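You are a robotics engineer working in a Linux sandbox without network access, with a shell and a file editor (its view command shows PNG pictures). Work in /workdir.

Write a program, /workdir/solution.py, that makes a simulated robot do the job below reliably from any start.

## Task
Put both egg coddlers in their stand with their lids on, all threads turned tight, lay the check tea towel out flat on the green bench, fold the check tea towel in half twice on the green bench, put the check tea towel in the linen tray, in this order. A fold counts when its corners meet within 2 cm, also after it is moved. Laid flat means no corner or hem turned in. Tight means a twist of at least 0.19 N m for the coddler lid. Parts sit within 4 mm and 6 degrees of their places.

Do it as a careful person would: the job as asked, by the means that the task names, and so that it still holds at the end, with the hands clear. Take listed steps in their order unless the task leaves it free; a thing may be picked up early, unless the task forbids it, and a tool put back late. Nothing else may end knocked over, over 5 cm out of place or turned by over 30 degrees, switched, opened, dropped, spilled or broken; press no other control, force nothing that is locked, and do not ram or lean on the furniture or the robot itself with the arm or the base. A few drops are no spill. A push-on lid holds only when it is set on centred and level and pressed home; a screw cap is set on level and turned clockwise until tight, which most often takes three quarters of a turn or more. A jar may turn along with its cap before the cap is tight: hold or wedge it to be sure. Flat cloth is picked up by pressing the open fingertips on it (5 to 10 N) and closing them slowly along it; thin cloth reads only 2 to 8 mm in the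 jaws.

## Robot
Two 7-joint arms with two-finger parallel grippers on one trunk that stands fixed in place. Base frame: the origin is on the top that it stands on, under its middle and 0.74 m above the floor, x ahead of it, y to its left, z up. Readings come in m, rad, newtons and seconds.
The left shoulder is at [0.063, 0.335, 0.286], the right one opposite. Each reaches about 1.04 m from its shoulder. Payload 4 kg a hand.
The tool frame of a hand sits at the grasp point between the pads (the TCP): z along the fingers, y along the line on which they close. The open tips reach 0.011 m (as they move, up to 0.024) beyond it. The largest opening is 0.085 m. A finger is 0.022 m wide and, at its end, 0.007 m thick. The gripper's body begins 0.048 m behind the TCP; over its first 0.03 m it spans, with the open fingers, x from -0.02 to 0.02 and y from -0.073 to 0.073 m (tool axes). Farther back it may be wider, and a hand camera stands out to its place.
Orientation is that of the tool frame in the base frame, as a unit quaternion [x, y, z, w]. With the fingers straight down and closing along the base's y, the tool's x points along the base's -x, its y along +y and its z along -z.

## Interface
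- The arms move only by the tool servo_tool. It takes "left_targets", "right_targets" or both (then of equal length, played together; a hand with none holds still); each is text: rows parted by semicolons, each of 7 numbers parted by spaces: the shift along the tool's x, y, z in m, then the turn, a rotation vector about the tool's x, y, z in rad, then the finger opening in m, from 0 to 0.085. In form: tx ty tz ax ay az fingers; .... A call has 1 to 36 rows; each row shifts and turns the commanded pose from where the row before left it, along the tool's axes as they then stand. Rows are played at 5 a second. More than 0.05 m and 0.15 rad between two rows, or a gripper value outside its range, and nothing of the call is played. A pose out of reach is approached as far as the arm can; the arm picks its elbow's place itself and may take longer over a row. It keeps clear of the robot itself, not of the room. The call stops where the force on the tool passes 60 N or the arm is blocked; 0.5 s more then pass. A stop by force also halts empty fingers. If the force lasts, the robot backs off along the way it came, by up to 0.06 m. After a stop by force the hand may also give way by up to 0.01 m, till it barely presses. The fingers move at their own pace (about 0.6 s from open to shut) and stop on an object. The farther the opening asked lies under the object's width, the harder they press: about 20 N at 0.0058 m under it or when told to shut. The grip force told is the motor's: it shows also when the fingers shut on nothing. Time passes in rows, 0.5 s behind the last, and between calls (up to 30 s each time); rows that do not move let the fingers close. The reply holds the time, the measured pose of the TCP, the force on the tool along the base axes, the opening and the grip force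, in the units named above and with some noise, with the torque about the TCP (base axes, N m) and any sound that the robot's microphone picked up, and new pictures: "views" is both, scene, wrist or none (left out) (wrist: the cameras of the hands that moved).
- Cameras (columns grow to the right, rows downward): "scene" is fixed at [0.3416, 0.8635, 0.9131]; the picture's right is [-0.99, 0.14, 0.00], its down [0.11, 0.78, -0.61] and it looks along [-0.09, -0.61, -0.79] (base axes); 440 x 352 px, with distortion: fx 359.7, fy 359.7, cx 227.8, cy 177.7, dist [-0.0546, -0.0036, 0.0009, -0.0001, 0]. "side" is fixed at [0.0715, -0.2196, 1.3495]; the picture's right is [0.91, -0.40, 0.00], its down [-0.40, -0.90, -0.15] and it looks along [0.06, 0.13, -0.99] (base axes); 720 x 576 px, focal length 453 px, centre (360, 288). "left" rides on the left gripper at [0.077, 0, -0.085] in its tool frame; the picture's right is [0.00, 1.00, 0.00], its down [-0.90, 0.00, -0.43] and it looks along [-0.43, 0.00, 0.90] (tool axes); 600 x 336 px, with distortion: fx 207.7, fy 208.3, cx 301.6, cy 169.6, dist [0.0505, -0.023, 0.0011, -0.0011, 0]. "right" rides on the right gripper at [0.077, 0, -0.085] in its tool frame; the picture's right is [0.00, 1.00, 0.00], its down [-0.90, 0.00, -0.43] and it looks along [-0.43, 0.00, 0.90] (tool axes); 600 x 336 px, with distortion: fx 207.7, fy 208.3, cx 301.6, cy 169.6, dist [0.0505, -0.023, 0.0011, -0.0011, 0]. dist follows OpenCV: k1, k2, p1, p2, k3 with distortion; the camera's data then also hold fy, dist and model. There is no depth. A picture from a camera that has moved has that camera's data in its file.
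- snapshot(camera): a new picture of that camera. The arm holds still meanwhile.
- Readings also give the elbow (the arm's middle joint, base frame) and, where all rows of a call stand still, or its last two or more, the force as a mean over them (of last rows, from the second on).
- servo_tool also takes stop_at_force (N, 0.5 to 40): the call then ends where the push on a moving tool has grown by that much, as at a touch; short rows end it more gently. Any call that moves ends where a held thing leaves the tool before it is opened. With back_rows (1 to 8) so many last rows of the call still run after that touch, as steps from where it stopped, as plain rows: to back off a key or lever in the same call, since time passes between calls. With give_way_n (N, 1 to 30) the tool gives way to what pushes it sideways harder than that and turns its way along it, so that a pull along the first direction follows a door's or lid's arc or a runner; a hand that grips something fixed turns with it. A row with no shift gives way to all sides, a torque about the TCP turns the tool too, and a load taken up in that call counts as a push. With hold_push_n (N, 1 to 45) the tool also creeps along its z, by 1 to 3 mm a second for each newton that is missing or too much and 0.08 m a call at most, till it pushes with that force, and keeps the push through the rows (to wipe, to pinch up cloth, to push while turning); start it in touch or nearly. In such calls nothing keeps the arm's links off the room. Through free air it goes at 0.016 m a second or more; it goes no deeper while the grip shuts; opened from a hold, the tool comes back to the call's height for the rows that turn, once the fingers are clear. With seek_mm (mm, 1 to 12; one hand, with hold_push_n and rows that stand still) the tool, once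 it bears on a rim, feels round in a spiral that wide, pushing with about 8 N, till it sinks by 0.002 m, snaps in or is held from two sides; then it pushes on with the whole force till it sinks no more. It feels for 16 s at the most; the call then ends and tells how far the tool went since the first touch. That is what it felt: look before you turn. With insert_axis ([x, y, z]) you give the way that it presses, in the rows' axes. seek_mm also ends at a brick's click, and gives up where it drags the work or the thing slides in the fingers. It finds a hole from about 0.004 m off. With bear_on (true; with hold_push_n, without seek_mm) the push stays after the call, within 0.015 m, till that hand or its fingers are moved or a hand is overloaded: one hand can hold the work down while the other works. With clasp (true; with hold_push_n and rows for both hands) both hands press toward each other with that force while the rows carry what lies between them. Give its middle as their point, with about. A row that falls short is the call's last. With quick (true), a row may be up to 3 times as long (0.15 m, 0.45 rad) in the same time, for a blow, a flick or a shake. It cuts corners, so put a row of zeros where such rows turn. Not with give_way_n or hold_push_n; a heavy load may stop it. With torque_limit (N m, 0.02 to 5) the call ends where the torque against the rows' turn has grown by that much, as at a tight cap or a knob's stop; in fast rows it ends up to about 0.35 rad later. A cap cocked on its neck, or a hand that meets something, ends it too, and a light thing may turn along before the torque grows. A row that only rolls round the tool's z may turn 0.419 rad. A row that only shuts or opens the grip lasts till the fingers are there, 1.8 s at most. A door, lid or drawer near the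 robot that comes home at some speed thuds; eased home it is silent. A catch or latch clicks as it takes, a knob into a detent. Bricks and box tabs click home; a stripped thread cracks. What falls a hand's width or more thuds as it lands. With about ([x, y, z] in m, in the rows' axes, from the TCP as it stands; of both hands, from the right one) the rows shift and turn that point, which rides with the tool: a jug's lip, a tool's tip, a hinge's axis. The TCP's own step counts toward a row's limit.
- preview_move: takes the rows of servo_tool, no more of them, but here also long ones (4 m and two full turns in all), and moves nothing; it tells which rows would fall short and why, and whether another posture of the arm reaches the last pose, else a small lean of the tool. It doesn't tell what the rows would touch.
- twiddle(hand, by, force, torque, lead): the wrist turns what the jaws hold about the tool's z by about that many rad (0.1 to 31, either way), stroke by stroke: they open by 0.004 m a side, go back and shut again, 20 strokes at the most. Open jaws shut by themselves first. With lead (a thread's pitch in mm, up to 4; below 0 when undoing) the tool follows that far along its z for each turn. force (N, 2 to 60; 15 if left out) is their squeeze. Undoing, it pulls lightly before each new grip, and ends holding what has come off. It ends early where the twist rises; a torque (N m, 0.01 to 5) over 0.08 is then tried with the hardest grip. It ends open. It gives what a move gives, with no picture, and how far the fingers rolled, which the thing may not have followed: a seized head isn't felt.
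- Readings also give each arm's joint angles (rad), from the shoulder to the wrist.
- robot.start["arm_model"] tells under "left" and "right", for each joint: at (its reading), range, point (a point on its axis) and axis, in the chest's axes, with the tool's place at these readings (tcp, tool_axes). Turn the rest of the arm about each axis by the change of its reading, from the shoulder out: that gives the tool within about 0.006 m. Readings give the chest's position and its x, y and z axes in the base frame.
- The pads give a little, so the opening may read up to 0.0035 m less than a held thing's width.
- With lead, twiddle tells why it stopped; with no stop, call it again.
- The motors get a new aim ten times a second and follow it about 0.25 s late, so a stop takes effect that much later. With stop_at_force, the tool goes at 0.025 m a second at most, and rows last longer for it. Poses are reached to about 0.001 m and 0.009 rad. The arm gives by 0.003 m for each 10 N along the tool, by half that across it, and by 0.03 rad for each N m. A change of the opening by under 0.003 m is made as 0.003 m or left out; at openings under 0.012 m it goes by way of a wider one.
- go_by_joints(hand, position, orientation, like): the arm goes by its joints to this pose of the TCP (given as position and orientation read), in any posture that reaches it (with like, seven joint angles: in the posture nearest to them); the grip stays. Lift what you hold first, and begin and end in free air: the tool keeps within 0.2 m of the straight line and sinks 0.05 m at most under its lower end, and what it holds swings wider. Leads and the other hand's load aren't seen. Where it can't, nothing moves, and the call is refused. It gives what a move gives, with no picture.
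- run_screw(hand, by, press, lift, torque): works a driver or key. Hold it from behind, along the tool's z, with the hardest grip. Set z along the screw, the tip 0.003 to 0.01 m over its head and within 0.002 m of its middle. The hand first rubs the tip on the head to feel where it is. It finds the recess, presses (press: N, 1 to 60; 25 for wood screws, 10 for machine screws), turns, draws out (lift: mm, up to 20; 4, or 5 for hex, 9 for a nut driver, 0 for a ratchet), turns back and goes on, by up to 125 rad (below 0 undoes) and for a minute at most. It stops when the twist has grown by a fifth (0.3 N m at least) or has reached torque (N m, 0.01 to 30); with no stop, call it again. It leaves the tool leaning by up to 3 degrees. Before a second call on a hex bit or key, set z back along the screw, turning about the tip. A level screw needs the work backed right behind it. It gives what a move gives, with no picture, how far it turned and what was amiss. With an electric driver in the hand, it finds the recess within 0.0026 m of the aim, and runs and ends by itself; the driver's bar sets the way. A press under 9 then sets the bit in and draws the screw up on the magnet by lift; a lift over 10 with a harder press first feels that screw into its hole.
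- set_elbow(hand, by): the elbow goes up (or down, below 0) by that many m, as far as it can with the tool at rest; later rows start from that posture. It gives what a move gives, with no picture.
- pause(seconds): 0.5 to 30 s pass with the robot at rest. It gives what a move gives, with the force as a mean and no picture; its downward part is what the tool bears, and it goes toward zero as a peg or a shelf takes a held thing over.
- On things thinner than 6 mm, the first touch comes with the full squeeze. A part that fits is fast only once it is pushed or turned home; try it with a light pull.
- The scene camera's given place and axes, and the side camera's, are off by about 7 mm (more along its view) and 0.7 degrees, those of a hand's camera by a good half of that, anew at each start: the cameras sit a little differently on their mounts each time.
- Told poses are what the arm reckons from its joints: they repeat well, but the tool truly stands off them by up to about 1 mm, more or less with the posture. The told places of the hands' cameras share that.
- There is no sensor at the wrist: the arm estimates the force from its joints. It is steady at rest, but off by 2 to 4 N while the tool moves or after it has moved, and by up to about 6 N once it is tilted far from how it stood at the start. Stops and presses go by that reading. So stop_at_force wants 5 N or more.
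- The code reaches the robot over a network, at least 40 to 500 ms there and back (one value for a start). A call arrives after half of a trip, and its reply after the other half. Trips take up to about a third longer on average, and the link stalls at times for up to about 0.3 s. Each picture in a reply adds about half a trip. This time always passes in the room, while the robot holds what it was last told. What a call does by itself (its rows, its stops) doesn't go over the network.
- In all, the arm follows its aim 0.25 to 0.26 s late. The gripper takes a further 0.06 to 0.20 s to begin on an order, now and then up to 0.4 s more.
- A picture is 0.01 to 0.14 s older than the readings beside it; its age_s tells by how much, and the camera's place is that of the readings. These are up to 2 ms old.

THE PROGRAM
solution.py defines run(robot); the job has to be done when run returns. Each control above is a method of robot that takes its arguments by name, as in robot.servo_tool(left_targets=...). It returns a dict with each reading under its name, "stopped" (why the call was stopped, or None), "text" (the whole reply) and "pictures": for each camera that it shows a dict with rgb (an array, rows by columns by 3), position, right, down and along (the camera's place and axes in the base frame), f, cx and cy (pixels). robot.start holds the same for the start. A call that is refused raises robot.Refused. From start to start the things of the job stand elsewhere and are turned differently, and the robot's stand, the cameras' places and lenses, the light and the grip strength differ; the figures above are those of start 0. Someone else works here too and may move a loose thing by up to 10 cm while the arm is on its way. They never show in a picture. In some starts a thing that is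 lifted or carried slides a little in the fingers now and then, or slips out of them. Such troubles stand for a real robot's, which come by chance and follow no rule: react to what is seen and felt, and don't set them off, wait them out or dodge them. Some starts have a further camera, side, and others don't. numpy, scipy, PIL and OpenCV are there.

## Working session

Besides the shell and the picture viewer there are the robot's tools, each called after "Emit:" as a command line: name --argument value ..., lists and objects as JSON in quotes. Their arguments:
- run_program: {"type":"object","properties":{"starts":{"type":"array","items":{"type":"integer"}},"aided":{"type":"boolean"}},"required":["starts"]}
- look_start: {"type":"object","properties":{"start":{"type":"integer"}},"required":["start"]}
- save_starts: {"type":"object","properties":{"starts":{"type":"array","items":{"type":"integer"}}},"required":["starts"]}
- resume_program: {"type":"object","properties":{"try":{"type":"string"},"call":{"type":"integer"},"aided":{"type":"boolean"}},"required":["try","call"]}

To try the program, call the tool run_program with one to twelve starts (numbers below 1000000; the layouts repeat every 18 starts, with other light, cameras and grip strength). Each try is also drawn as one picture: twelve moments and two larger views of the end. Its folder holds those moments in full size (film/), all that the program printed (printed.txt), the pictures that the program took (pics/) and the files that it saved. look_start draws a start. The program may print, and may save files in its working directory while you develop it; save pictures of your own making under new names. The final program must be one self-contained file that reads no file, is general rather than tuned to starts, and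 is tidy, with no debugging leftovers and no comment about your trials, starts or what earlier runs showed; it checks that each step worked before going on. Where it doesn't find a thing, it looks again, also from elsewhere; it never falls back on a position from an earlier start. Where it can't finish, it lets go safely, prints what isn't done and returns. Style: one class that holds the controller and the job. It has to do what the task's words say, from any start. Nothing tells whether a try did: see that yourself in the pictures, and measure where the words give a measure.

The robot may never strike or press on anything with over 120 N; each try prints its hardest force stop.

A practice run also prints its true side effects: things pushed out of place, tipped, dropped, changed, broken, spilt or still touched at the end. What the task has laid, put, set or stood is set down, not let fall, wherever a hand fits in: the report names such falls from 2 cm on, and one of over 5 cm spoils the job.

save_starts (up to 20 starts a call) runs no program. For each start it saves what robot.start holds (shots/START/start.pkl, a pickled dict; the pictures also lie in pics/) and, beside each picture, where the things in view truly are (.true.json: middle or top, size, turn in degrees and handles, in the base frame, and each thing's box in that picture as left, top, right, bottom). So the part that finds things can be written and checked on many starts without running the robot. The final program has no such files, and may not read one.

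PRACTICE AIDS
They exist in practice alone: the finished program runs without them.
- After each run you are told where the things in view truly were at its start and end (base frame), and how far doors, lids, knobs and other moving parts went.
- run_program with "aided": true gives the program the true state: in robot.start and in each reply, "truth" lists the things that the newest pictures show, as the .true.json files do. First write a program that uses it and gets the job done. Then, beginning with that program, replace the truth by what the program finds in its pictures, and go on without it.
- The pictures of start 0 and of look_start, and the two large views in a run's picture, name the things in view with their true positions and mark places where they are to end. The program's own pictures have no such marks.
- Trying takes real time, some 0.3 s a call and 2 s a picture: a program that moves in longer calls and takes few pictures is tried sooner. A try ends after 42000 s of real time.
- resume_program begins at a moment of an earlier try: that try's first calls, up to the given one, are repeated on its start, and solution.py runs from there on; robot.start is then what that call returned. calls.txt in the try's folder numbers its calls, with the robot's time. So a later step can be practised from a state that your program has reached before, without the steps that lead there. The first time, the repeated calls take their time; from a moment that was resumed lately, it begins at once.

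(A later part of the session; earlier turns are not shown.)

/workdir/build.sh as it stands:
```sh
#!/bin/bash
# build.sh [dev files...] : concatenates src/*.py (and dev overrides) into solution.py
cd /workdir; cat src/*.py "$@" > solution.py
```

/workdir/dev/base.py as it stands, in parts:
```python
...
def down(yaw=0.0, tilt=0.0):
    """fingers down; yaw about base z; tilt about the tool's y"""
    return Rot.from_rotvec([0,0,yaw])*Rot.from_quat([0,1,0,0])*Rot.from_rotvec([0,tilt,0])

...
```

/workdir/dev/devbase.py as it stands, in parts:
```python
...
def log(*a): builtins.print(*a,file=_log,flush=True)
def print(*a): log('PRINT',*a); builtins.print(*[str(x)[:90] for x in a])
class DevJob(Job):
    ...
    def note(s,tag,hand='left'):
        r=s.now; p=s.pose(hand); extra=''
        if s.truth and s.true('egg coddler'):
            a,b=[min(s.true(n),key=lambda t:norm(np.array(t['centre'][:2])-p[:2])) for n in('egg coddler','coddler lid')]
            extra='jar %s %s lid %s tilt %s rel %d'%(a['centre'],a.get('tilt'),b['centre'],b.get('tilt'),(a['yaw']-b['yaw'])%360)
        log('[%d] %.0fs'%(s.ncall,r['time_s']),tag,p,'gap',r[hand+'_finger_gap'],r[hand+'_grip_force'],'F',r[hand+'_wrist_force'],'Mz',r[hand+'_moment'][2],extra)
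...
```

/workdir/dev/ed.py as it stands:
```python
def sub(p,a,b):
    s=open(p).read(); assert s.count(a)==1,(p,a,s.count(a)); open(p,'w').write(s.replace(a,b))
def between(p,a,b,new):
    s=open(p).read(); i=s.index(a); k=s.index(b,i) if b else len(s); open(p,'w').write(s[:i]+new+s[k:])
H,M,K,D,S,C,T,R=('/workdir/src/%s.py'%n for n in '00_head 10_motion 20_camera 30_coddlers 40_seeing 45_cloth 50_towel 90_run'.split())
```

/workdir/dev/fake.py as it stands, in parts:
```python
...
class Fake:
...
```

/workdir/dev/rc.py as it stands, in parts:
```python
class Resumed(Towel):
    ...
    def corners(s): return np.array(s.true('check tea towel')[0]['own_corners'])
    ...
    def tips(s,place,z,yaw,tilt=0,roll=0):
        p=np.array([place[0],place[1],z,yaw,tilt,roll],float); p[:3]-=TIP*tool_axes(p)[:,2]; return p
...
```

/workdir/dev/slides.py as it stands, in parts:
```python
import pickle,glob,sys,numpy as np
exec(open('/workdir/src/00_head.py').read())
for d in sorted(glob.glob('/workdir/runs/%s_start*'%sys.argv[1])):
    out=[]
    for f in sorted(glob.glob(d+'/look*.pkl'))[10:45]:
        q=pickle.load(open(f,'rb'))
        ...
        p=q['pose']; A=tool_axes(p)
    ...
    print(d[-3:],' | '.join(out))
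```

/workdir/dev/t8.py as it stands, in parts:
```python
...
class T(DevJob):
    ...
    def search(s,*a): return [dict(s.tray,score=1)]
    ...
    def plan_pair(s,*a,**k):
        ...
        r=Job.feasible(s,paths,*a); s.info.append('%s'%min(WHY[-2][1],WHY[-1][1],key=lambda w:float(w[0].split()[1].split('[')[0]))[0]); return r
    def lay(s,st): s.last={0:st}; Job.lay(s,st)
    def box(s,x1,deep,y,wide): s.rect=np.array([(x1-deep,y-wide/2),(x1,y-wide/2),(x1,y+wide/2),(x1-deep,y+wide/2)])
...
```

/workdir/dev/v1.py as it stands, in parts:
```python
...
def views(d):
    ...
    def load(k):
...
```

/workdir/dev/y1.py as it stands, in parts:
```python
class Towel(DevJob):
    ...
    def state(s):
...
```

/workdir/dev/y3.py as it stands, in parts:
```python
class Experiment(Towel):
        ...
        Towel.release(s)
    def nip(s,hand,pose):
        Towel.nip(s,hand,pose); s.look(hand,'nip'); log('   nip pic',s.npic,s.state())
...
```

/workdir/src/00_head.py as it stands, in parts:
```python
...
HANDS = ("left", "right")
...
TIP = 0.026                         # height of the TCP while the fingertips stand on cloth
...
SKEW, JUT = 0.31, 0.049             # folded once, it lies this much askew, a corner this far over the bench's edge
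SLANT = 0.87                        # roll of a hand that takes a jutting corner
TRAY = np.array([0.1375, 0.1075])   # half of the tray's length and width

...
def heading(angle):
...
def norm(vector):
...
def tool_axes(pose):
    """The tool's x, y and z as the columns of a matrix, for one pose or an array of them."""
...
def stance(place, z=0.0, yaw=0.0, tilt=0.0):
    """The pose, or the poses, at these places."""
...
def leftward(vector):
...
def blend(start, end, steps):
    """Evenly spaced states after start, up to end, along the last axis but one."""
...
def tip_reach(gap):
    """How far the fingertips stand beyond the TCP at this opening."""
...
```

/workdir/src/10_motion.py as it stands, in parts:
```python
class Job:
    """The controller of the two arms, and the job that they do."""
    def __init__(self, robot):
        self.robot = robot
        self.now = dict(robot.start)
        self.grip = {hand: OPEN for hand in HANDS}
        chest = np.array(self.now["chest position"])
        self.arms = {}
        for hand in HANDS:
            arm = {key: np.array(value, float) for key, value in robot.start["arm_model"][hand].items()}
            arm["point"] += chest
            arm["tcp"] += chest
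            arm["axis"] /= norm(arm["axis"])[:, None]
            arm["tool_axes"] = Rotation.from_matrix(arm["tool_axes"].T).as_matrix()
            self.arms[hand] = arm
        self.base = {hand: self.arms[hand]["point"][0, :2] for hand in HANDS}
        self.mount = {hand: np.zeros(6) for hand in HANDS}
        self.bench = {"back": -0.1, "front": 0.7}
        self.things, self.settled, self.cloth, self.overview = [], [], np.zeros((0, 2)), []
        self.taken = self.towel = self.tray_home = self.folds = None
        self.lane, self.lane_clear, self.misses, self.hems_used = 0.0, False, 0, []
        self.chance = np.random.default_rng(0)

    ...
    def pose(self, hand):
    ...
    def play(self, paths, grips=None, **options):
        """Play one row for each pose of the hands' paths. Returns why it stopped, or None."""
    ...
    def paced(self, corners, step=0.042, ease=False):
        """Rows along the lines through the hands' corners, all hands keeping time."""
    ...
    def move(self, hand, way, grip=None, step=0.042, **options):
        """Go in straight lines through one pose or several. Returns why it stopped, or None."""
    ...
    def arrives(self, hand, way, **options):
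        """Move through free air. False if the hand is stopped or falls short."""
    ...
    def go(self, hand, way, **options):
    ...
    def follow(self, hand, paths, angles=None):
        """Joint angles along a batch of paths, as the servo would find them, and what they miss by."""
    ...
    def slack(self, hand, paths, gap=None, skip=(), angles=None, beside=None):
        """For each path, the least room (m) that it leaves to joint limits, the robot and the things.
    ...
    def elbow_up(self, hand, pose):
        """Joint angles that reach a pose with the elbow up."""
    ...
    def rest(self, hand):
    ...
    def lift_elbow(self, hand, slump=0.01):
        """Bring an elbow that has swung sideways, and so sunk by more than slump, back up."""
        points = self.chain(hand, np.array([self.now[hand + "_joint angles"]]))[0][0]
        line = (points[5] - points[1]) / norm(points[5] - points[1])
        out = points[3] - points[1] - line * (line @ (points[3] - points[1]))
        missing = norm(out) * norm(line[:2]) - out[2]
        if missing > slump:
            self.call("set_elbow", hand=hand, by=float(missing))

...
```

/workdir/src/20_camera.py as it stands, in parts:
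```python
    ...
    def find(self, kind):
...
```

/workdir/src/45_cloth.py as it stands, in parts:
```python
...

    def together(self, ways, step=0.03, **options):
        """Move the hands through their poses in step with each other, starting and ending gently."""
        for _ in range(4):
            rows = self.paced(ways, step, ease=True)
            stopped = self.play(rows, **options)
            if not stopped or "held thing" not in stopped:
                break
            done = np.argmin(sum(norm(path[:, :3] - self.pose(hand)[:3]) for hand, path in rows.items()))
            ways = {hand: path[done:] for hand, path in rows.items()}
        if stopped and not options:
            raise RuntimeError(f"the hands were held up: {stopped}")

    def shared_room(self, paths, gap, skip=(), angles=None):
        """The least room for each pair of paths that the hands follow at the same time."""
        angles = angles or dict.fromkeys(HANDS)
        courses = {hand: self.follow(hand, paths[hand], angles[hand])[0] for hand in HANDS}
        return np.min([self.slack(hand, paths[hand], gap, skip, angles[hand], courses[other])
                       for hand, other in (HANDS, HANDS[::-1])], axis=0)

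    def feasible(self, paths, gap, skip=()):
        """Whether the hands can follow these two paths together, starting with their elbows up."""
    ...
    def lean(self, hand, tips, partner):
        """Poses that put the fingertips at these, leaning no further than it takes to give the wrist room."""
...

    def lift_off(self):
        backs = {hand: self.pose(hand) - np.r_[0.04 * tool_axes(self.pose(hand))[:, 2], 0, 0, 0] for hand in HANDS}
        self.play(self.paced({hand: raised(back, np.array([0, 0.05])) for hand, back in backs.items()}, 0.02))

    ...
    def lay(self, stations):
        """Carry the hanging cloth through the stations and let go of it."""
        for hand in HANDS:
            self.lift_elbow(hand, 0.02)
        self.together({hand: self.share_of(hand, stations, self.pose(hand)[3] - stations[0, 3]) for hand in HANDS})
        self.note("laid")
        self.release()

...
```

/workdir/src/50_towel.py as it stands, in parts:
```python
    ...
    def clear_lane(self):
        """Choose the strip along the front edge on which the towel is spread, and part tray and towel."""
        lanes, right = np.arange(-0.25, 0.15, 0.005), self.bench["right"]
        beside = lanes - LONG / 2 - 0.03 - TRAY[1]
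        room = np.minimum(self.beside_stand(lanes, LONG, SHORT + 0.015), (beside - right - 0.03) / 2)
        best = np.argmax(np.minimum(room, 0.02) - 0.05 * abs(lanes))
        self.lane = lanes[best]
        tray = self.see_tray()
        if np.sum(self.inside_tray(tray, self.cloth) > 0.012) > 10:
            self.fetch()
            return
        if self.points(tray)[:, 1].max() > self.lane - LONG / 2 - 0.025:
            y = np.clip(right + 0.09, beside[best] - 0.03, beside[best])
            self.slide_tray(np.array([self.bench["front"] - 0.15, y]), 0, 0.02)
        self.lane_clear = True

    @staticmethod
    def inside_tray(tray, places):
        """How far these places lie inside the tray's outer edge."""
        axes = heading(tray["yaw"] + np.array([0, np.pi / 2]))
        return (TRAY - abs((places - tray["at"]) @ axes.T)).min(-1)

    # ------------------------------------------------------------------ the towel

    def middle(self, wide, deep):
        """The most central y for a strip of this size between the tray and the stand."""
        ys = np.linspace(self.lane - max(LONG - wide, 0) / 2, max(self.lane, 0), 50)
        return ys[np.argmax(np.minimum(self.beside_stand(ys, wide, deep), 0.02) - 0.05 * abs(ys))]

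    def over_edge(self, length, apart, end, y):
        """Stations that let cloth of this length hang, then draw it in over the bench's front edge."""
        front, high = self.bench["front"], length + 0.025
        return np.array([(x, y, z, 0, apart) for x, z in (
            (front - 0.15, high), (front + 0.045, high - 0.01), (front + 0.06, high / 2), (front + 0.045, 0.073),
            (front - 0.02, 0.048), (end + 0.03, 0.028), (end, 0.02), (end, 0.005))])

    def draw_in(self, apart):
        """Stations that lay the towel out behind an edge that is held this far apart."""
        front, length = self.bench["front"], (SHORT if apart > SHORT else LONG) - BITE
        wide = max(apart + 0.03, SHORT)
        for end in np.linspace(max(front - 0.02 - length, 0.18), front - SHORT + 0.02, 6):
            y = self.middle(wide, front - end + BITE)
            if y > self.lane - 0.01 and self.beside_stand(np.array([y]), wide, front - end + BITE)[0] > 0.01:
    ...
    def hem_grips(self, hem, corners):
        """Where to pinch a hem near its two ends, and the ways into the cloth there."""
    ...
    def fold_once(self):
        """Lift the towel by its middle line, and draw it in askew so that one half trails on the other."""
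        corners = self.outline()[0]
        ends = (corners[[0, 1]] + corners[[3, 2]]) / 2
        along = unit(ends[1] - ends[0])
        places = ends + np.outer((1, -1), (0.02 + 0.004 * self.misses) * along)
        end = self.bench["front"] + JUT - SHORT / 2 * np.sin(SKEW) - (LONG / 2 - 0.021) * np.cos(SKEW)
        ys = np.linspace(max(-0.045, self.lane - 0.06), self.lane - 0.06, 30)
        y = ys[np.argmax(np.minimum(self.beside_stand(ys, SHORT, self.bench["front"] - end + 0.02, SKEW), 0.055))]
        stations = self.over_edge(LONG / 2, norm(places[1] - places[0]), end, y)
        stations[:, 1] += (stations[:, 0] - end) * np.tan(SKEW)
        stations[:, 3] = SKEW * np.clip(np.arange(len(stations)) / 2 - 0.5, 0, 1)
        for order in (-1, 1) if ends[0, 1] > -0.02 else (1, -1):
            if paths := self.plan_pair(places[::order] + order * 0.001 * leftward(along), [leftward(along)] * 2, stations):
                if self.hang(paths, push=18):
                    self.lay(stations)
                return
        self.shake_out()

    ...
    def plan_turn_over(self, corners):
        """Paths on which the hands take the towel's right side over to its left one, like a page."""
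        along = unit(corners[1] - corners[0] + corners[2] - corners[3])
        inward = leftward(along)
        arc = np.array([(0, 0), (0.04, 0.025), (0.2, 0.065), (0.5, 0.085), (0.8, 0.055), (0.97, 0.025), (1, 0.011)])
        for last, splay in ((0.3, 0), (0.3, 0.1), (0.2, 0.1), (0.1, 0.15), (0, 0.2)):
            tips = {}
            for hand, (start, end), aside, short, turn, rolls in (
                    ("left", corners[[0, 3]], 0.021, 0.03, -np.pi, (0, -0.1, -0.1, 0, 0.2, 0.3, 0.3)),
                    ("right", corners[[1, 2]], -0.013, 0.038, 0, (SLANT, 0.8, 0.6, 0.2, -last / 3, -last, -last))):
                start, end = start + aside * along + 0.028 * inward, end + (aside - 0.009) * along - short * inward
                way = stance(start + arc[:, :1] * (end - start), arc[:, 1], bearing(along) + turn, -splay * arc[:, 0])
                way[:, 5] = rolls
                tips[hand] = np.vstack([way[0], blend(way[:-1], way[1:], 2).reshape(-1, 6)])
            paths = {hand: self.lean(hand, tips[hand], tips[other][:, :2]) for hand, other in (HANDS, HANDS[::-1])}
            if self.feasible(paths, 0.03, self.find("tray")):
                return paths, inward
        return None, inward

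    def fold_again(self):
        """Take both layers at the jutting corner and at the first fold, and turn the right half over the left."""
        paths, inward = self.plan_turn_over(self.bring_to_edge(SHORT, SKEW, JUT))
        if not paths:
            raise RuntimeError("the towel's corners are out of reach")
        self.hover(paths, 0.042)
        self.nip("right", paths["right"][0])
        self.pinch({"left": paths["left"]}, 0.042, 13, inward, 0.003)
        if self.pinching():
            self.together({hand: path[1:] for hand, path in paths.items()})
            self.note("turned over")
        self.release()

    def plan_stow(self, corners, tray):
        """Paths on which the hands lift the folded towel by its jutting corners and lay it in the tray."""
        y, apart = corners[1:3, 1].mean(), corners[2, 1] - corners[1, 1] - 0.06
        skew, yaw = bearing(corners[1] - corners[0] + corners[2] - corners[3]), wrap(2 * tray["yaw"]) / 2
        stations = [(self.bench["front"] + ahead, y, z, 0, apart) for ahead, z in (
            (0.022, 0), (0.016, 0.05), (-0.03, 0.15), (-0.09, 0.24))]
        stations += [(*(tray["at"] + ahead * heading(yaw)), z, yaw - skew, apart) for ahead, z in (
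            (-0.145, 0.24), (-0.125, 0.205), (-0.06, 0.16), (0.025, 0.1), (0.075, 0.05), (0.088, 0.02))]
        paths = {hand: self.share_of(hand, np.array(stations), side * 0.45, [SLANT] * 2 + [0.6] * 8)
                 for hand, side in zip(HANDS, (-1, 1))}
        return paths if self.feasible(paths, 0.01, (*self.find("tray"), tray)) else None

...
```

View /workdir/view/a.png

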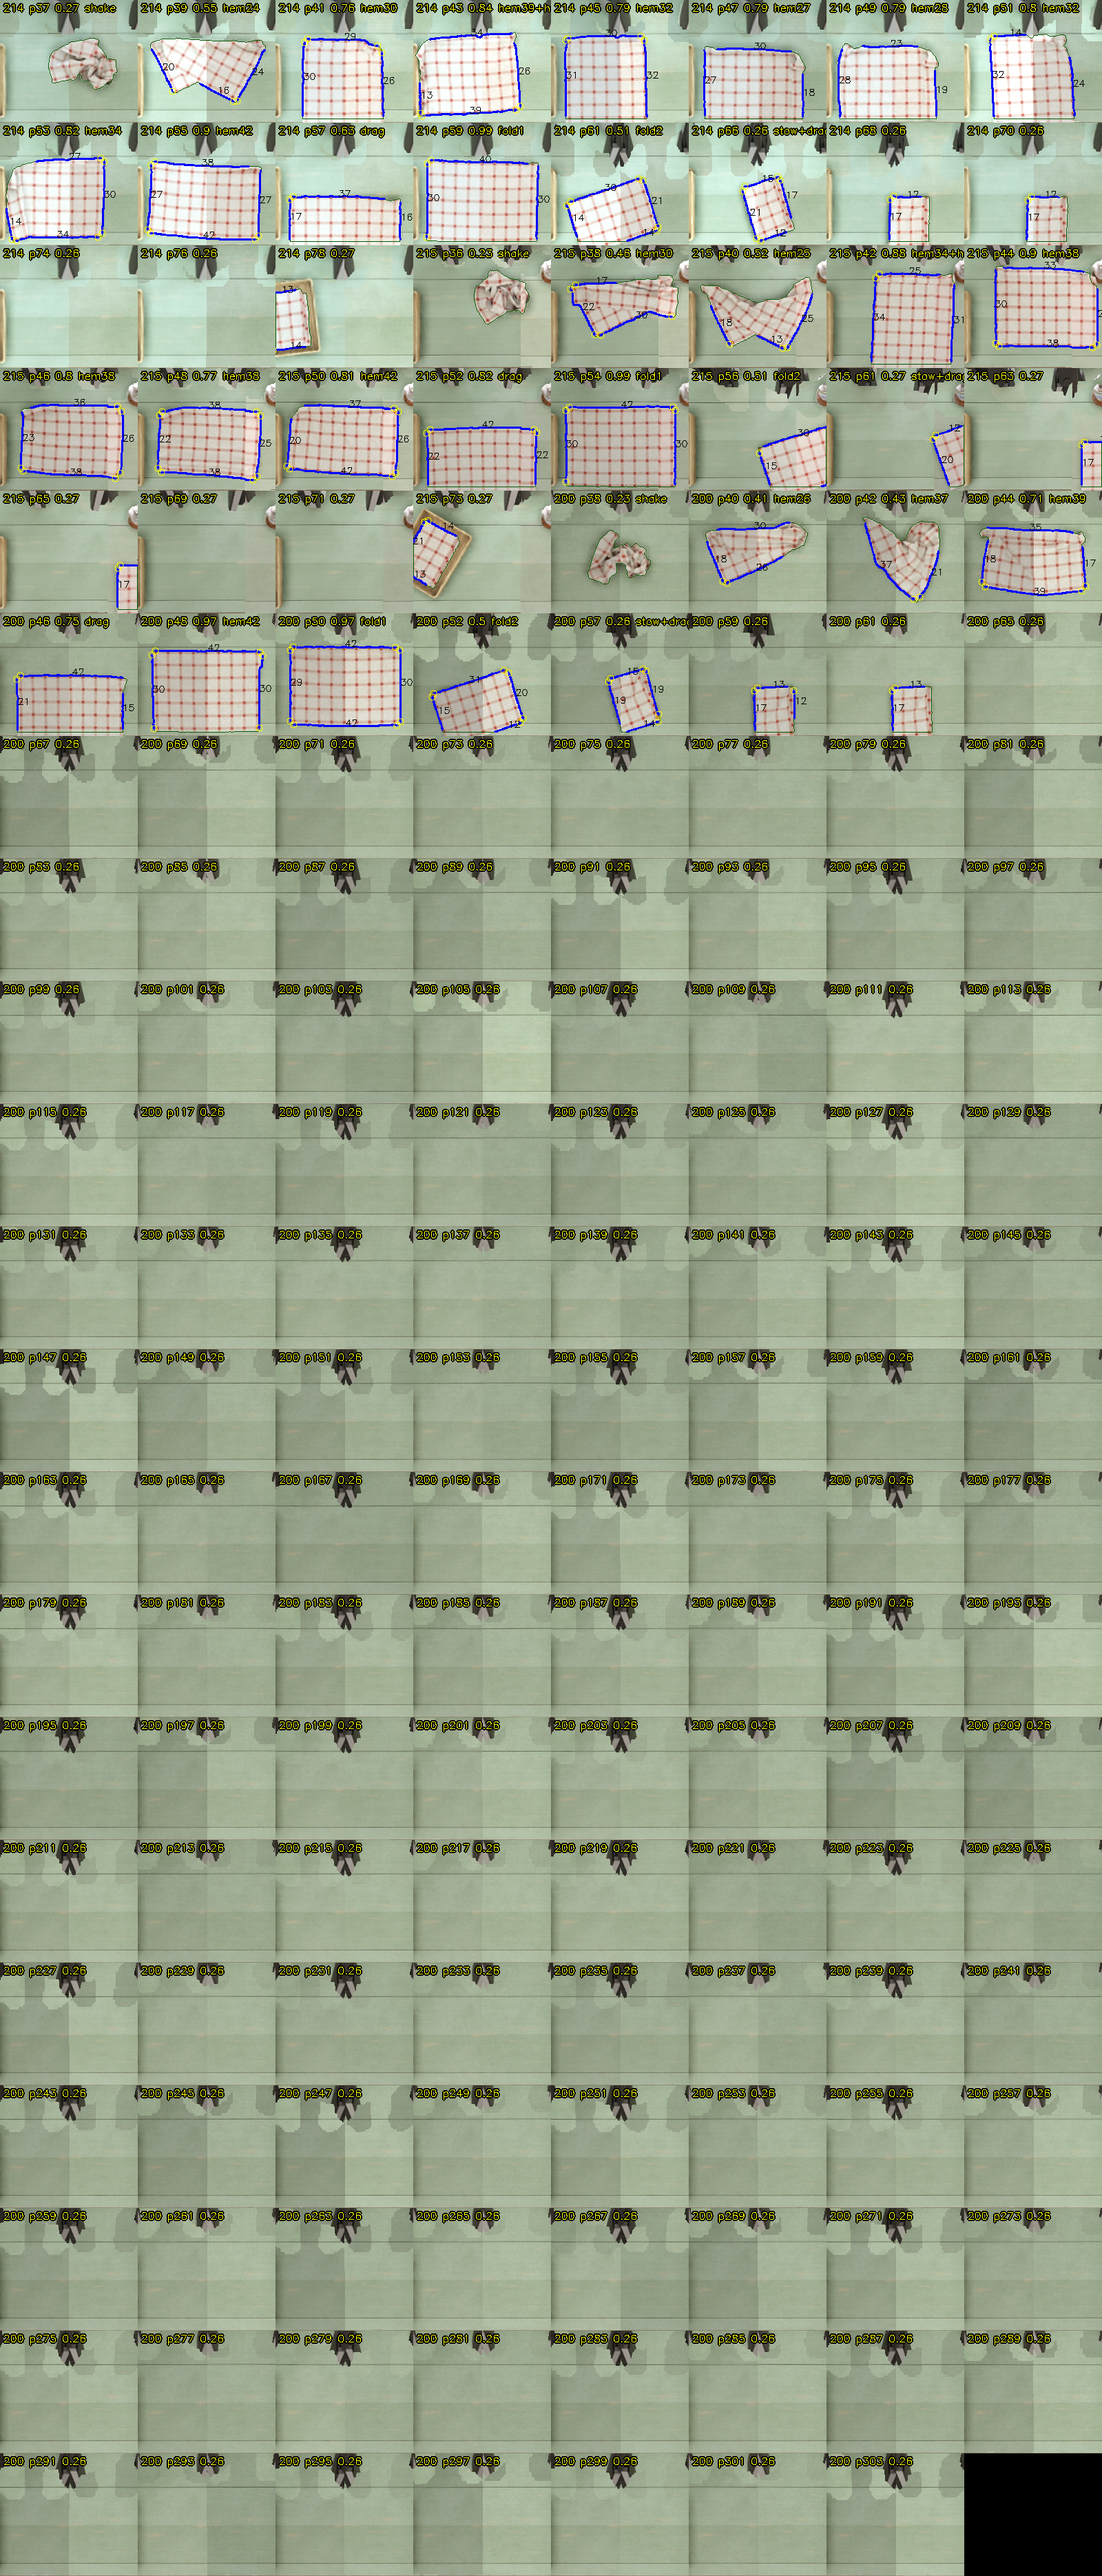

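```bash
cd /workdir; cat > dev/f2.py <<'P'
"""fold-2 errors (along, inward, z in mm) of corners against the bottom far-left corner"""
import re,glob,sys,json,numpy as np
for d in sorted(glob.glob('/workdir/runs/%s_start*'%sys.argv[1])):
    txt=open(d+'/log.txt').read()
    for m in re.finditer('ACT fold2',txt):
        C=lambda s:np.array(json.loads(s),float)
        a=C(re.findall(r'VIEW pics \d+ (\[\[.*?\]\])',txt[:m.start()])[-1]); rest=txt[m.end():]
        k=rest.find('nipped')
        if k<0: continue
        v=re.findall(r'VIEW pics \d+ (\[\[.*?\]\])',rest[:k])
        if v: a=C(v[-1])
        b=re.search(r'VIEW pics \d+ (\[\[.*?\]\])',rest[k:])
        if not b: continue
        b=C(b[1]); sk=float(re.findall(r'skew (\S+)',rest[:k])[-1]); R=np.array([[np.cos(sk),np.sin(sk),0],[-np.sin(sk),np.cos(sk),0],[0,0,1]])
        o=np.argsort(-a[:,1]); L=o[:2][np.argsort(a[o[:2],2])]; Rr=[3-i if abs(np.linalg.norm(a[3-i]-a[i])-314)<60 else i^1 for i in L]
        f=lambda v:str(np.int32(np.round(R@v)).tolist()).replace(' ','')
        nip=re.search(r'nipped .*?\] .*?\] (\[.*?\]) (\S+)',rest); tcp=1000*np.array(nip[1][1:-1].split(),float)[:3]
        n=re.search(r'nip pic \d+ (\[\[.*?\]\])',rest); n=C(n[1])
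        sp=max(np.linalg.norm(p-q) for p in b for q in b)
        print(d[-3:],'droop',int(a[Rr[0],2]),'nip b/t',f(n[Rr[0]]-tcp),f(n[Rr[1]]-tcp),nip[2],'| base moved',f(b[L[0]]-a[L[0]]),'L2',f(b[L[1]]-b[L[0]]),'L3',f(b[Rr[1]]-b[L[0]]),'L4',f(b[Rr[0]]-b[L[0]]),'=>',int(sp))
P
python3 dev/f2.py 036
cat > /tmp/a.py <<'P'
import sys; sys.argv=['x','99']
src=open('/workdir/dev/t8.py').read().split("V='-v'")[0]; exec(src); V=0;Q=0
st=pickle.load(open('/workdir/runs/036_start212/state.pkl','rb'))
r=Fake(212%18); j=r.job=T(r); j.info=[]; j.bench=st['bench']; j.settled=st['settled']; j.lane=st['lane']
print(j.bench,j.lane,[(t['kind'],t['at']) for t in j.settled])
txt=open('/workdir/runs/036_start212/log.txt').read(); print(re.findall(r'tray \[.*',txt)[:6])
m=re.findall(r'tray \[(.*?)\] (\S+)',txt)[-1]; j.things=j.settled+[dict(kind='tray',at=np.array(m[0].split(),float),yaw=np.radians(float(m[1])),z=0)]
for a,b in (((0.354,-0.1978),(0.3139,0.1777)),((0.4652,-0.1856),(0.442,0.1848))):
    hem=np.linspace(a,b,95); p,i=j.hem_grips(hem,(1,1))
    for way in (j.lay_away,j.draw_in):
        j.plan_pair(p[::-1],i[::-1],way(norm(p[0]-p[1]))); builtins.print(way.__name__,[(h,w[0],w[3]) for h,w in WHY[-4:]])
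P
./build.sh dev/devbase.py; python3 /tmp/a.py 2>&1 | cut -c1-600
```

```text
200 droop -28 nip b/t [-9,14,-13] [7,-2,2] 0.0032 | base moved [-5,-5,-1] L2 [1,-3,2] L3 [-3,-4,7] L4 [-26,-22,15] => 37
202 droop -26 nip b/t [-11,15,-13] [3,0,0] 0.0031 | base moved [-4,-8,0] L2 [-1,-3,2] L3 [-16,0,10] L4 [-31,-16,15] => 37
203 droop -20 nip b/t [1,-4,2] [3,-5,4] 0.0029 | base moved [-8,-2,0] L2 [4,3,1] L3 [-8,-27,4] L4 [-10,-36,6] => 41
205 droop -25 nip b/t [5,4,-3] [8,1,1] 0.0024 | base moved [-3,-9,0] L2 [3,-3,2] L3 [-2,-3,4] L4 [-9,-5,5] => 12
206 droop -15 nip b/t [-1,0,-1] [-1,-5,5] 0.0029 | base moved [-7,-4,0] L2 [10,-1,1] L3 [-7,14,0] L4 [-11,7,7] => 23
206 droop -20 nip b/t [4,-1,0] [8,-2,2] 0.0029 | base moved [1,0,0] L2 [2,5,4] L3 [2,-152,33] L4 [12,-157,20] => 163
209 droop -29 nip b/t [-14,6,-28] [0,-1,1] 0.0031 | base moved [-2,-9,0] L2 [4,5,2] L3 [-18,3,3] L4 [-39,-40,24] => 65
214 droop -24 nip b/t [-10,14,-11] [8,1,0] 0.0024 | base moved [-4,-6,0] L2 [5,0,2] L3 [3,-7,3] L4 [-17,-29,20] => 41
215 droop -24 nip b/t [-4,11,-10] [2,-3,3] 0.0024 | base moved [-4,-1,0] L2 [6,-4,0] L3 [-3,-4,10] L4 [-12,-25,15] => 31
{'back': np.float64(-0.20299999999999985), 'front': np.float64(0.4770000000000002), 'right 0.04000000000000026 [('stand', array([0.3351, 0.4358])), ('coddler', array([0.2995, 0.4446])), ('coddler', arr
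['tray [-2.5 -1.1] (0.60) stand [-0.3  0.4] (0.69) jar [-0.4  0.7] (0.57) jar [1.5 0.1] (0
Traceback (most recent call last):
  File "/tmp/a.py", line 7, in <module>
    m=re.findall(r'tray \[(.*?)\] (\S+)',txt)[-1]; j.things=j.settled+[dict(kind='tray',at=np.array(m[0].split(),float),yaw=np.radians(float(m[1])),z=0)]
                                                                                                                                       ~~~~~^^^^^^
ValueError: could not convert string to float: '(0.48)'
```

```bash
cd /workdir; sed -i "s/m=re.findall(r'tray \\\\\[(.\*?)\\\\\] (\\\\S+)',txt)\[-1\]/m=re.findall(r'   tray \\\\[(.*?)\\\\] (\\\\S+)',txt)[-1]; builtins.print(m)/; s/^print(j.bench.*//; s/; print(re.findall.*//" /tmp/a.py; python3 /tmp/a.py 2>&1 | cut -c1-600; awk '/ACT fold2/{n++} n==2' runs/036_start206/log.txt | head -9 | cut -c1-220; awk '/ACT stow/{n++} n==1' runs/036_start206/log.txt | grep -a -E "VIEW|sides|tray|ACT|before" | head -16 | cut -c1-200
```

```text
(' 0.3261 -0.3143', '-0.5')
lay_away [('left', 'joint@0/9 0.015[ 0.6  0.6 -0.   2.4  0.   0.2  0.8]', 'joint@0/9 0.015[ 0.6  0.6 -0.   2.4  0.   0.2 -2.3]'), ('right', 'things@0/9 -0.009', 'things@0/9 -0.009'), ('left', 'bench@19/21 0.045', 'bench@19/21 0.045'), ('right', 'bench@19/21 0.045', 'bench@19/21 0.045')]
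draw_in [('left', 'joint@0/9 0.015[ 0.6  0.6 -0.   2.4  0.   0.2  0.8]', 'joint@0/9 0.015[ 0.6  0.6 -0.   2.4  0.   0.2 -2.3]'), ('right', 'things@0/9 -0.009', 'things@0/9 -0.009'), ('left', 'joint@28/29 0.008[ 0.9  0.5  0.1  2.5 -0.1  0.4  0.8]', 'joint@28/29 0.008[ 0.9  0.5  0.1  2.5 -0.1  0.4 -2.3]'), ('right', 'joint@28/29 0.008[ 1.1  0.5  0.1  2.5 -0.1  0.3 -2.5]', 'joint@28/29 0.008[ 1.1  0.5  0.1  2.5 -0.1  0.3  0.7]')]
lay_away [('left', 'bench@0/9 0.024', 'bench@0/9 0.024'), ('right', 'things@0/9 0.015', 'things@0/9 0.015'), ('left', 'bench@19/21 0.045', 'bench@19/21 0.045'), ('right', 'bench@19/21 0.045', 'bench@19/21 0.045')]
draw_in [('left', 'bench@0/9 0.024', 'bench@0/9 0.024'), ('right', 'things@0/9 0.015', 'things@0/9 0.015'), ('left', 'joint@28/29 0.007[ 1.1  0.6  0.2  2.5 -0.   0.4  0.6]', 'joint@28/29 0.007[ 1.1  0.6  0.2  2.5 -0.   0.4 -2.5]'), ('right', 'joint@28/29 0.008[ 1.1  0.5  0.1  2.5 -0.1  0.3 -2.5]', 'joint@28/29 0.008[ 1.1  0.5  0.1  2.5 -0.1  0.3  0.7]')]
  ACT fold2
   sides: off 0.0015 skew 0.328
[402] 981s nipped [ 0.428 -0.169  0.085 -2.814 -0.001 -0.004] 0.0420 F[-1. -1. -0.] [ 0.611 -0.128  0.022  0.324 -0.001  0.868] 0.0029 F[-1. -0.  2.]
   nip pic 84 [[523,168,5],[619,-127,24],[615,-128,22],[524,163,1]] open 0.51 top 0.024
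[405] 984s pressed [ 0.434 -0.182  0.074 -2.812  0.004 -0.037] 0.0420 F[-1. -1.  1.] [ 0.611 -0.128  0.023  0.324 -0.001  0.868] 0.0029 F[-1. -0.  2.]
[406] 989s turned over [ 0.398 -0.088  0.102 -2.812 -0.003 -0.056] 0.0000 F[ 0. -2.  0.] [ 0.574 -0.029  0.103  0.332  0.002  0.354] 0.0029 F[ 0. -2. -0.]
   before release [[524,168,5],[581,-26,104],[578,-28,103],[524,163,1]] open 0.4 top 0.104
[412] 1000s VIEW pics 86 [[524,168,5],[575,20,34],[586,18,21],[524,163,1]] open 0.41 top 0.036
   tray [ 0.4219 -0.4095] -0.3 tray [-1.1 -3.5] (0.69) 0.0
  ACT stow
   sides: off -0.0812 skew 0.363
  ACT drag
[286] 649s VIEW pics 59 [[596,146,8],[606,140,-7],[615,140,-10],[600,152,-1]] open 0.27 top 0.019
   sides: off -0.0003 skew -0.002
[289] 652s VIEW pics 61 [[596,146,8],[606,140,-7],[615,140,-10],[600,152,-1]] open 0.27 top 0.019
   tray [ 0.4207 -0.4096] -0.3 tray [-2.3 -3.6] (0.65) 0.0
   before release [[505,-341,45],[516,-347,41],[524,-349,45],[507,-338,49]] open 0.26 top 0.05
[308] 702s VIEW pics 65 [[517,-331,14],[528,-336,7],[534,-336,8],[521,-326,9]] open 0.27 top 0.023
   tray [ 0.3917 -0.4399] -89.4 tray [-31.3 -33.9] (0.31) 0.0
[310] 702s VIEW pics 67 [[517,-331,14],[528,-336,7],[534,-336,8],[521,-326,9]] open 0.27 top 0.023
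   tray [ 0.3917 -0.44  ] -89.4 tray [-31.3 -34. ] (0.33) 0.0
  ACT fetch
[321] 741s VIEW pics 69 [[418,-14,17],[509,-52,1],[456,28,1],[381,-9,2]] open 0.18 top 0.069
   tray [ 0.4212 -0.4096] -0.1 tray [-1.8 -3.6] (0.66) 0.0
[323] 741s VIEW pics 71 [[418,-14,17],[509,-52,1],[456,28,1],[381,-9,2]] open 0.18 top 0.069
```

```bash
cd /workdir
python3 - <<'P'
exec(open('/workdir/dev/ed.py').read())
sub(H,"SLANT = 0.87 ","SLANT = 1.3  ")
between(C,"    def together(","    def shared_room(",'''    def together(self, ways, step=0.03, **options):
        """Move the hands through their poses in step with each other, starting and ending gently."""
        for _ in range(4):
            rows = self.paced(ways, step, ease=True)
            stopped = self.play(rows, **options)
            away = sum(norm(path[:, :3] - self.pose(hand)[:3]) for hand, path in rows.items())
            if away[-1] < 0.016 or stopped and options and "held thing" not in stopped:
                return
            self.note("short")
            if stopped and "held thing" not in stopped:
                break
            self.lift_elbows()
            ways = {hand: path[np.argmin(away):] for hand, path in rows.items()}
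        raise RuntimeError("the hands were held up")

    def lift_elbows(self, slump=0.005):
        for hand in HANDS:
            self.lift_elbow(hand, slump)

''')
sub(C,'''        for hand in HANDS:
            self.lift_elbow(hand, 0.05)
        if not self.fly_both''','''        self.lift_elbows(0.05)
        if not self.fly_both''')
sub(C,'''gap)
        for hand in HANDS:
            self.lift_elbow(hand, 0.02)
''','''gap)
        self.lift_elbows()
''')
sub(C,'''let go of it."""
        for hand in HANDS:
            self.lift_elbow(hand, 0.02)
''','''let go of it."""
        self.lift_elbows(0.02)
''')
sub(M,'by=float(missing))','by=float(missing) + 0.005)')
between(C,"    def nip(","    def lift_off(",'''    @staticmethod
    def nipping(pose):
        """Poses and openings in which one finger comes in under a drooping corner, sloping with it, and lifts it."""
        outs, heights, slopes, gaps = np.array(
            [(0.05, 0.02, 0, NIP), (0.05, -0.01, 0.35, NIP), (0.048, -0.05, 0.7, NIP), (0.003, -0.05, 0.7, NIP),
             (0.003, -0.028, 0.7, NIP), (0.003, -0.012, 0.45, NIP), (0.003, 0, 0, NIP)]
            + [(gap / 15, 0, 0, gap) for gap in (0.04, 0.03, 0.02, 0.01, 0, 0, 0)]).T
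        side = np.sign(pose[5])
        path = pose - stance(np.outer(outs, side * leftward(heading(pose[3]))), -heights, 0, slopes)
        axes = tool_axes(path)
        path[:, :3] += (TIP * tool_axes(pose)[:, 2] - tip_reach(gaps)[:, None] * axes[..., 2]
                        - side * gaps[:, None] / 2 * axes[..., 1])
        return path, gaps

    def nip(self, hand, pose):
        """Take a corner that juts over the bench's edge by its faces."""
        path, gaps = self.nipping(pose)
        self.go(hand, path[0], grip=NIP, step=0.025)
        if not self.arrives(hand, path[1:5], step=0.012, stop_at_force=14):
            raise RuntimeError("a finger met the bench's edge")
        self.note("under")
        self.move(hand, path[5:7], step=0.008)
        self.play({hand: path[7:]}, {hand: gaps[7:]})
        self.note("nipped")

''')
sub(H,"TRAY = np","NIP = 0.05                          # opening of that hand\nTRAY = np")
sub(T,"order * 0.001 * leftward(along)","order * 0.003 * leftward(along)")
sub(T,"(aside - 0.009) * along","(aside - 0.002) * along")
sub(T,"(SLANT, 0.8, 0.6, 0.2,","(SLANT, 1.0, 0.65, 0.2,")
sub(T,'''            self.together({hand: path[1:] for hand, path in paths.items()})
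''','''            self.together({hand: path[1:7] for hand, path in paths.items()})
            self.lift_elbows()
            self.together({hand: path[7:] for hand, path in paths.items()})
''')
sub(T,'''        self.nip("right", paths["right"][0])
''','''        self.nip("right", paths["right"][0])
        self.lift_elbows()
''')
sub(T,"[SLANT] * 2 + [0.6] * 8","[SLANT, 1.0] + [0.6] * 8")
sub(T,"0.02) - 0.05 * abs(ys))]","0.02) - 0.05 * abs(ys - ys[-1]))]")
sub(T,"(beside - right - 0.03) / 2)","(beside - right - 0.03) / 4)")
P
./build.sh dev/devbase.py; python3 dev/t8.py -q 2>&1 | cut -c1-420
```

```text
0 a finger met the bench's edge sim 134 cpu 4 lane 0.000 | f1 24 | f2 y0.01 other@10/13 -0.001 joint@12/13 0.018[ 0.5  0.6 -0.2  2.4 -0.  -0.1  2.2] | edge other@12/25 0.009 y0.07 other@16/37 0.012
1 ok sim 192 cpu 4 tray(0.38,-0.49 t0.00) lane -0.105 | f1 24 | f2 y-0.03 other@12/13 0.007 | edge other@12/25 0.009 y0.03 bench@1/37 0.020 tray(0.28,-0.39 t0.00)
2 ok sim 193 cpu 4 tray(0.38,-0.38 t0.00) lane 0.000 | f1 24 | f2 y0.01 joint@12/13 0.011[ 0.4  0.6 -0.3  2.4 -0.1 -0.1  2.3] | edge other@12/25 0.009 y0.07 bench@1/37 0.020 tray(0.29,-0.33 t0.00)
3 ok sim 196 cpu 3 tray(0.38,-0.50 t0.00) lane -0.120 | f1 24 | f2 y-0.02 other@12/13 0.008 | edge other@12/25 0.009 y0.04 bench@1/37 0.020 tray(0.34,-0.37 t0.00)
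4 ok sim 191 cpu 3 tray(0.38,-0.49 t0.00) lane -0.105 | f1 24 | f2 y0.01 joint@12/13 0.011[ 0.4  0.6 -0.3  2.4 -0.1 -0.1  2.3] | edge other@12/25 0.009 y0.07 bench@1/37 0.020 tray(0.34,-0.41 t0.00)
5 a finger met the bench's edge sim 84 cpu 1 tray(0.42,-0.52 t0.00) lane -0.165 | f1 24 | f2 y0.01 other@10/13 -0.001 joint@12/13 0.018[ 0.5  0.6 -0.2  2.4 -0.  -0.1  2.2]
6 a finger met the bench's edge sim 83 cpu 1 tray(0.42,-0.52 t0.00) lane -0.140 | f1 24 | f2 y-0.07 other@12/13 0.004
7 a finger met the bench's edge sim 69 cpu 2 lane 0.000 | f1 24 | f2 y0.01 other@10/13 -0.001 joint@12/13 0.018[ 0.5  0.6 -0.2  2.4 -0.  -0.1  2.2]
8 a finger met the bench's edge sim 83 cpu 2 tray(0.42,-0.41 t0.00) lane -0.025 | f1 24 | f2 y0.01 other@10/13 -0.000 joint@12/13 0.018[ 0.5  0.6 -0.2  2.4 -0.  -0.1  2.2]
9 a finger met the bench's edge sim 148 cpu 4 tray(0.42,-0.40 t0.00) lane -0.015 | f1 24 | f2 y0.01 other@10/13 -0.000 joint@12/13 0.018[ 0.5  0.6 -0.2  2.4 -0.  -0.1  2.2] | edge other@12/25 0.009 y0.07 bench@1/37 0.020
10 a finger met the bench's edge sim 69 cpu 2 lane 0.000 | f1 24 | f2 y0.01 other@10/13 -0.001 joint@12/13 0.018[ 0.5  0.6 -0.2  2.4 -0.  -0.1  2.2]
11 a finger met the bench's edge sim 84 cpu 2 tray(0.42,-0.38 t0.00) lane 0.000 | f1 24 | f2 y0.01 other@10/13 -0.001 joint@12/13 0.018[ 0.5  0.6 -0.2  2.4 -0.  -0.1  2.2]
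12 ok sim 192 cpu 4 tray(0.38,-0.46 t0.00) lane -0.080 | f1 24 | f2 y0.01 joint@12/13 0.011[ 0.4  0.6 -0.3  2.4 -0.1 -0.1  2.3] | edge other@12/25 0.009 y0.07 bench@1/37 0.020 tray(0.34,-0.34 t0.00)
13 a finger met the bench's edge sim 84 cpu 1 tray(0.42,-0.50 t0.00) lane -0.120 | f1 24 | f2 y-0.04 other@10/13 0.006
14 ok sim 189 cpu 4 tray(0.33,-0.30 t0.00) lane 0.075 | f1 10 | f2 y0.07 other@12/13 -0.047 other@11/13 -0.018 other@10/13 -0.003 joint@12/13 0.008[ 0.7  0.5 -0.1  2.5  0.1  0.1  2. ] | edge other@12/25 0.009 y0.13 bench@1/37 0.020 tray(0.24,-0.10 t0.00)
15 a finger met the bench's edge sim 81 cpu 1 tray(0.42,-0.45 t0.00) lane -0.065 | f1 24 | f2 y0.01 other@10/13 -0.001 joint@12/13 0.018[ 0.5  0.6 -0.2  2.4 -0.  -0.1  2.2]
16 ok sim 187 cpu 4 tray(0.33,-0.30 t0.00) lane 0.075 | f1 10 | f2 y0.07 other@12/13 -0.047 other@11/13 -0.018 other@10/13 -0.003 joint@12/13 0.008[ 0.7  0.5 -0.1  2.5  0.1  0.1  2. ] | edge other@12/25 0.009 y0.13 bench@1/37 0.020 tray(0.29,-0.18 t0.00)
17 ok sim 198 cpu 3 tray(0.38,-0.55 t0.00) lane -0.200 | f1 21 | f2 y0.01 other@12/13 0.010 | edge other@12/25 0.009 y0.06 bench@1/37 0.020 tray(0.30,-0.41 t0.00)
```

```bash
cd /workdir; python3 - <<'P'
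exec(open('/workdir/dev/ed.py').read())
sub(H,"SLANT = 1.3  ","SLANT = 1.2  ")
sub(C,"-heights, 0, slopes)","-heights, 0.5 * side * slopes, slopes)")
sub(T,"(beside - right - 0.03) / 4)","(beside - right - 0.03) / 2)")
sub(T,"(SLANT, 1.0, 0.65, 0.2,","(SLANT, 0.95, 0.65, 0.2,")
sub(T,"[SLANT, 1.0] +","[SLANT, 0.95] +")
sub('/workdir/dev/t8.py',"    def lay(s,st):","""    def nip(s,h,p):
        path,g=s.nipping(p); path=s.paced({h:path[:7]},0.012)[h]; s.slack(h,path[None],NIP); c,m=s.follow(h,path[None]); s.info.append('N(%s q4 %.2f)'%(WHY[-1][1][0].split('[')[0],c[0,:,3].min())); Job.nip(s,h,p)
    def together(s,ways,*a,**k):
        if len(ways)==2 and getattr(s,'watch',0): s.shared_room({h:p[None] for h,p in s.paced(ways,0.03).items()},0.005); s.info.append('T(%s)'%WHY[-2][1][0].split('[')[0])
        Job.together(s,ways,*a,**k)
    def fold_again(s): s.watch=1; Job.fold_again(s); s.watch=0
    def lay(s,st):""")
P
./build.sh dev/devbase.py; python3 dev/t8.py -q 0 1 5 6 13 14 17 2>&1 | sed -E 's/\[[^]]*\]//g' | cut -c1-520
```

```text
0 ok sim 159 cpu 3 lane 0.000 | f1 24 | f2 y0.01 other@10/13 -0.001 joint@12/13 0.018 N(bench@15/22 0.016 q4 0.74) T(other@7/8 0.015) T(other@4/6 0.013) | edge other@12/25 0.009 y0.07 other@16/37 0.011 N(bench@15/22 0.017 q4 0.57) N(elbow@9/22 0.012 q4 0.45)
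1 ok sim 196 cpu 3 tray(0.38,-0.49 t0.00) lane -0.105 | f1 24 | f2 y-0.03 other@12/13 0.007 N(bench@15/22 0.016 q4 0.99) T(other@7/8 0.006) T(other@5/6 -0.006) | edge other@12/25 0.009 y0.03 bench@1/37 0.020 N(bench@15/22 0.017 q4 0.89) N(bench@15/22 0.017 q4 0.86) tray(0.28,-0.39 t0.00)
5 ok sim 200 cpu 4 tray(0.42,-0.53 t0.00) lane -0.175 | f1 24 | f2 y0.01 other@10/13 -0.001 joint@12/13 0.018 N(bench@15/22 0.016 q4 0.74) T(other@7/8 -0.003) T(joint@5/6 0.018) | edge other@12/25 0.009 y0.07 bench@1/37 0.020 N(bench@15/22 0.017 q4 0.57) N(elbow@9/22 0.012 q4 0.45) tray(0.40,-0.30 t0.00)
6 ok sim 196 cpu 4 tray(0.42,-0.52 t0.00) lane -0.140 | f1 24 | f2 y-0.07 other@12/13 0.003 N(bench@15/22 0.016 q4 0.57) T(other@7/8 -0.004) T(other@5/6 -0.008) | edge other@12/25 0.009 y-0.01 bench@1/37 0.020 N(elbow@9/22 0.014 q4 0.47) N(elbow@9/22 0.016 q4 0.48) tray(0.39,-0.39 t0.00)
13 ok sim 197 cpu 4 tray(0.42,-0.50 t0.00) lane -0.120 | f1 24 | f2 y-0.04 other@10/13 0.006 N(bench@15/22 0.016 q4 0.65) T(other@7/8 -0.012) T(other@5/6 -0.004) | edge other@12/25 0.009 y0.02 bench@1/37 0.020 N(elbow@9/22 0.016 q4 0.49) N(elbow@9/22 0.012 q4 0.45) tray(0.35,-0.33 t0.00)
14 ok sim 194 cpu 4 tray(0.33,-0.32 t0.00) lane 0.035 | f1 21/0.05,0.05 | f2 y0.03 other@12/13 -0.027 other@12/13 -0.002 joint@11/13 0.010 N(bench@15/22 0.016 q4 1.30) T(other@7/8 0.025) T(other@5/6 0.004) | edge other@12/25 0.009 y0.09 bench@1/37 0.020 N(bench@15/22 0.017 q4 1.15) N(bench@15/22 0.017 q4 1.07) tray(0.24,-0.10 t0.00)
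17 ok sim 196 cpu 3 tray(0.38,-0.56 t0.00) lane -0.210 | f1 15 | f2 y0.01 other@12/13 0.010 N(bench@15/22 0.016 q4 1.04) T(other@7/8 -0.011) T(other@5/6 -0.002) | edge other@12/25 0.009 y0.06 bench@1/37 0.020 N(bench@15/22 0.017 q4 0.89) N(bench@15/22 0.017 q4 0.83) tray(0.30,-0.41 t0.00)
```

```bash
cd /workdir; cat > /tmp/a.py <<'P'
import sys; sys.argv=['x','99']
src=open('/workdir/dev/t8.py').read().split("V='-v'")[0]; exec(src); V=0;Q=0
r=Fake(0); j=r.job=T(r); j.info=[]
arc = np.array([(0, 0), (0.04, 0.025), (0.2, 0.065), (0.5, 0.085), (0.8, 0.055), (0.97, 0.025), (1, 0.011)])
def test(F,y,lr,rr,ls,rs):
    j.bench=dict(back=F-.68,front=F,right=-.6,left=.6)
    a=heading(SKEW); i=leftward(a); m=np.array([F+JUT-.157*a[1],y]); corners=np.array([m-.216*a-.157*i,m-.157*i,m+.157*i,m-.216*a+.157*i]); tips={}
    for hand,(start,end),aside,short,turn,rolls,sp in (("left",corners[[0,3]],.021,.03,-np.pi,lr,ls),("right",corners[[1,2]],-.013,.038,0,rr,rs)):
        start,end=start+aside*a+.028*i,end+(aside-.002)*a-short*i
        way=stance(start+arc[:,:1]*(end-start),arc[:,1],SKEW+turn,-np.array(sp)); way[:,5]=rolls
        tips[hand]=np.vstack([way[0],blend(way[:-1],way[1:],2).reshape(-1,6)])
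    paths={h:j.lean(h,tips[h],tips[o][:,:2]) for h,o in (HANDS,HANDS[::-1])}; out=[]
    for sl in (slice(0,7),slice(6,13)):
        p={h:paths[h][sl] for h in HANDS}; ang={h:j.elbow_up(h,p[h][0])[None] for h in HANDS}
        j.shared_room({h:p[h][None] for h in HANDS},.005,(),ang); w=min(WHY[-2][1][0],WHY[-1][1][0],key=lambda w:float(w.split()[1].split('[')[0])); out.append(w.split('[')[0].replace(' 0.0',' ').replace(' -0.0',' -').replace('/7',''))
    return ','.join(out)
R=(SLANT,.95,.65,.2,-.1,-.3,-.3); L=(0,-.1,-.1,0,.2,.3,.3); Z=np.zeros(7); S=np.array([0,.2,.6,1,1,1,1])
for name,args in dict(now=(L,R,Z,Z),sp1=(L,R,.1*S,.1*S),sp15=(L,R,.15*S,.15*S),r2=(L,R,Z,.2*S),l2=(L,R,.2*S,Z),lroll=((0,0,.1,.25,.35,.4,.4),R,Z,Z),lroll_r=((0,0,.1,.25,.35,.4,.4),R,Z,.15*S),lroll_rr=((0,0,.1,.25,.35,.4,.4),(SLANT,.95,.7,.4,0,-.25,-.3),Z,.15*S),both=((0,0,.1,.25,.35,.4,.4),(SLANT,.95,.7,.4,0,-.25,-.3),.1*S,.1*S)).items():
    builtins.print('%-8s'%name,' | '.join(test(F,y,*args) for F,y in ((.575,.01),(.575,-.07),(.525,.01),(.525,-.03),(.475,.03))))
P
python3 /tmp/a.py
```

```text
now      bench@1 22,other@4 -05 | other@6 21,other@6 -03 | bench@1 22,other@6 05 | bench@1 22,other@6 -00 | bench@1 22,other@6 -27
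sp1      bench@0 22,joint@6 19 | bench@0 22,other@6 22 | bench@0 22,joint@4 08 | bench@0 22,joint@6 15 | bench@0 22,other@6 00
sp15     bench@0 22,joint@6 15 | bench@0 22,other@0 28 | bench@0 22,joint@5 09 | bench@0 22,joint@6 13 | bench@0 22,other@6 08
r2       bench@0 22,other@4 11 | bench@0 22,other@0 15 | bench@0 22,joint@6 12 | bench@0 22,joint@6 21 | bench@0 22,other@5 -01
l2       bench@1 22,joint@6 11 | bench@1 22,other@6 25 | bench@1 22,joint@6 07 | bench@1 22,joint@6 10 | bench@1 22,other@6 -02
lroll    bench@1 22,joint@6 18 | bench@1 22,other@6 19 | bench@1 22,joint@4 10 | bench@1 22,joint@6 11 | bench@1 22,other@6 -27
lroll_r  bench@0 22,joint@6 18 | bench@0 22,bench@6 32 | bench@0 22,joint@4 10 | bench@0 22,joint@6 11 | bench@0 22,other@5 -01
lroll_rr bench@0 22,joint@6 18 | bench@0 22,bench@6 32 | bench@0 22,joint@4 10 | bench@0 22,joint@6 11 | bench@0 22,other@6 -00
both     bench@0 22,joint@6 10 | bench@0 22,joint@6 29 | bench@0 22,joint@6 08 | bench@0 22,joint@4 08 | bench@0 22,other@6 -02
```

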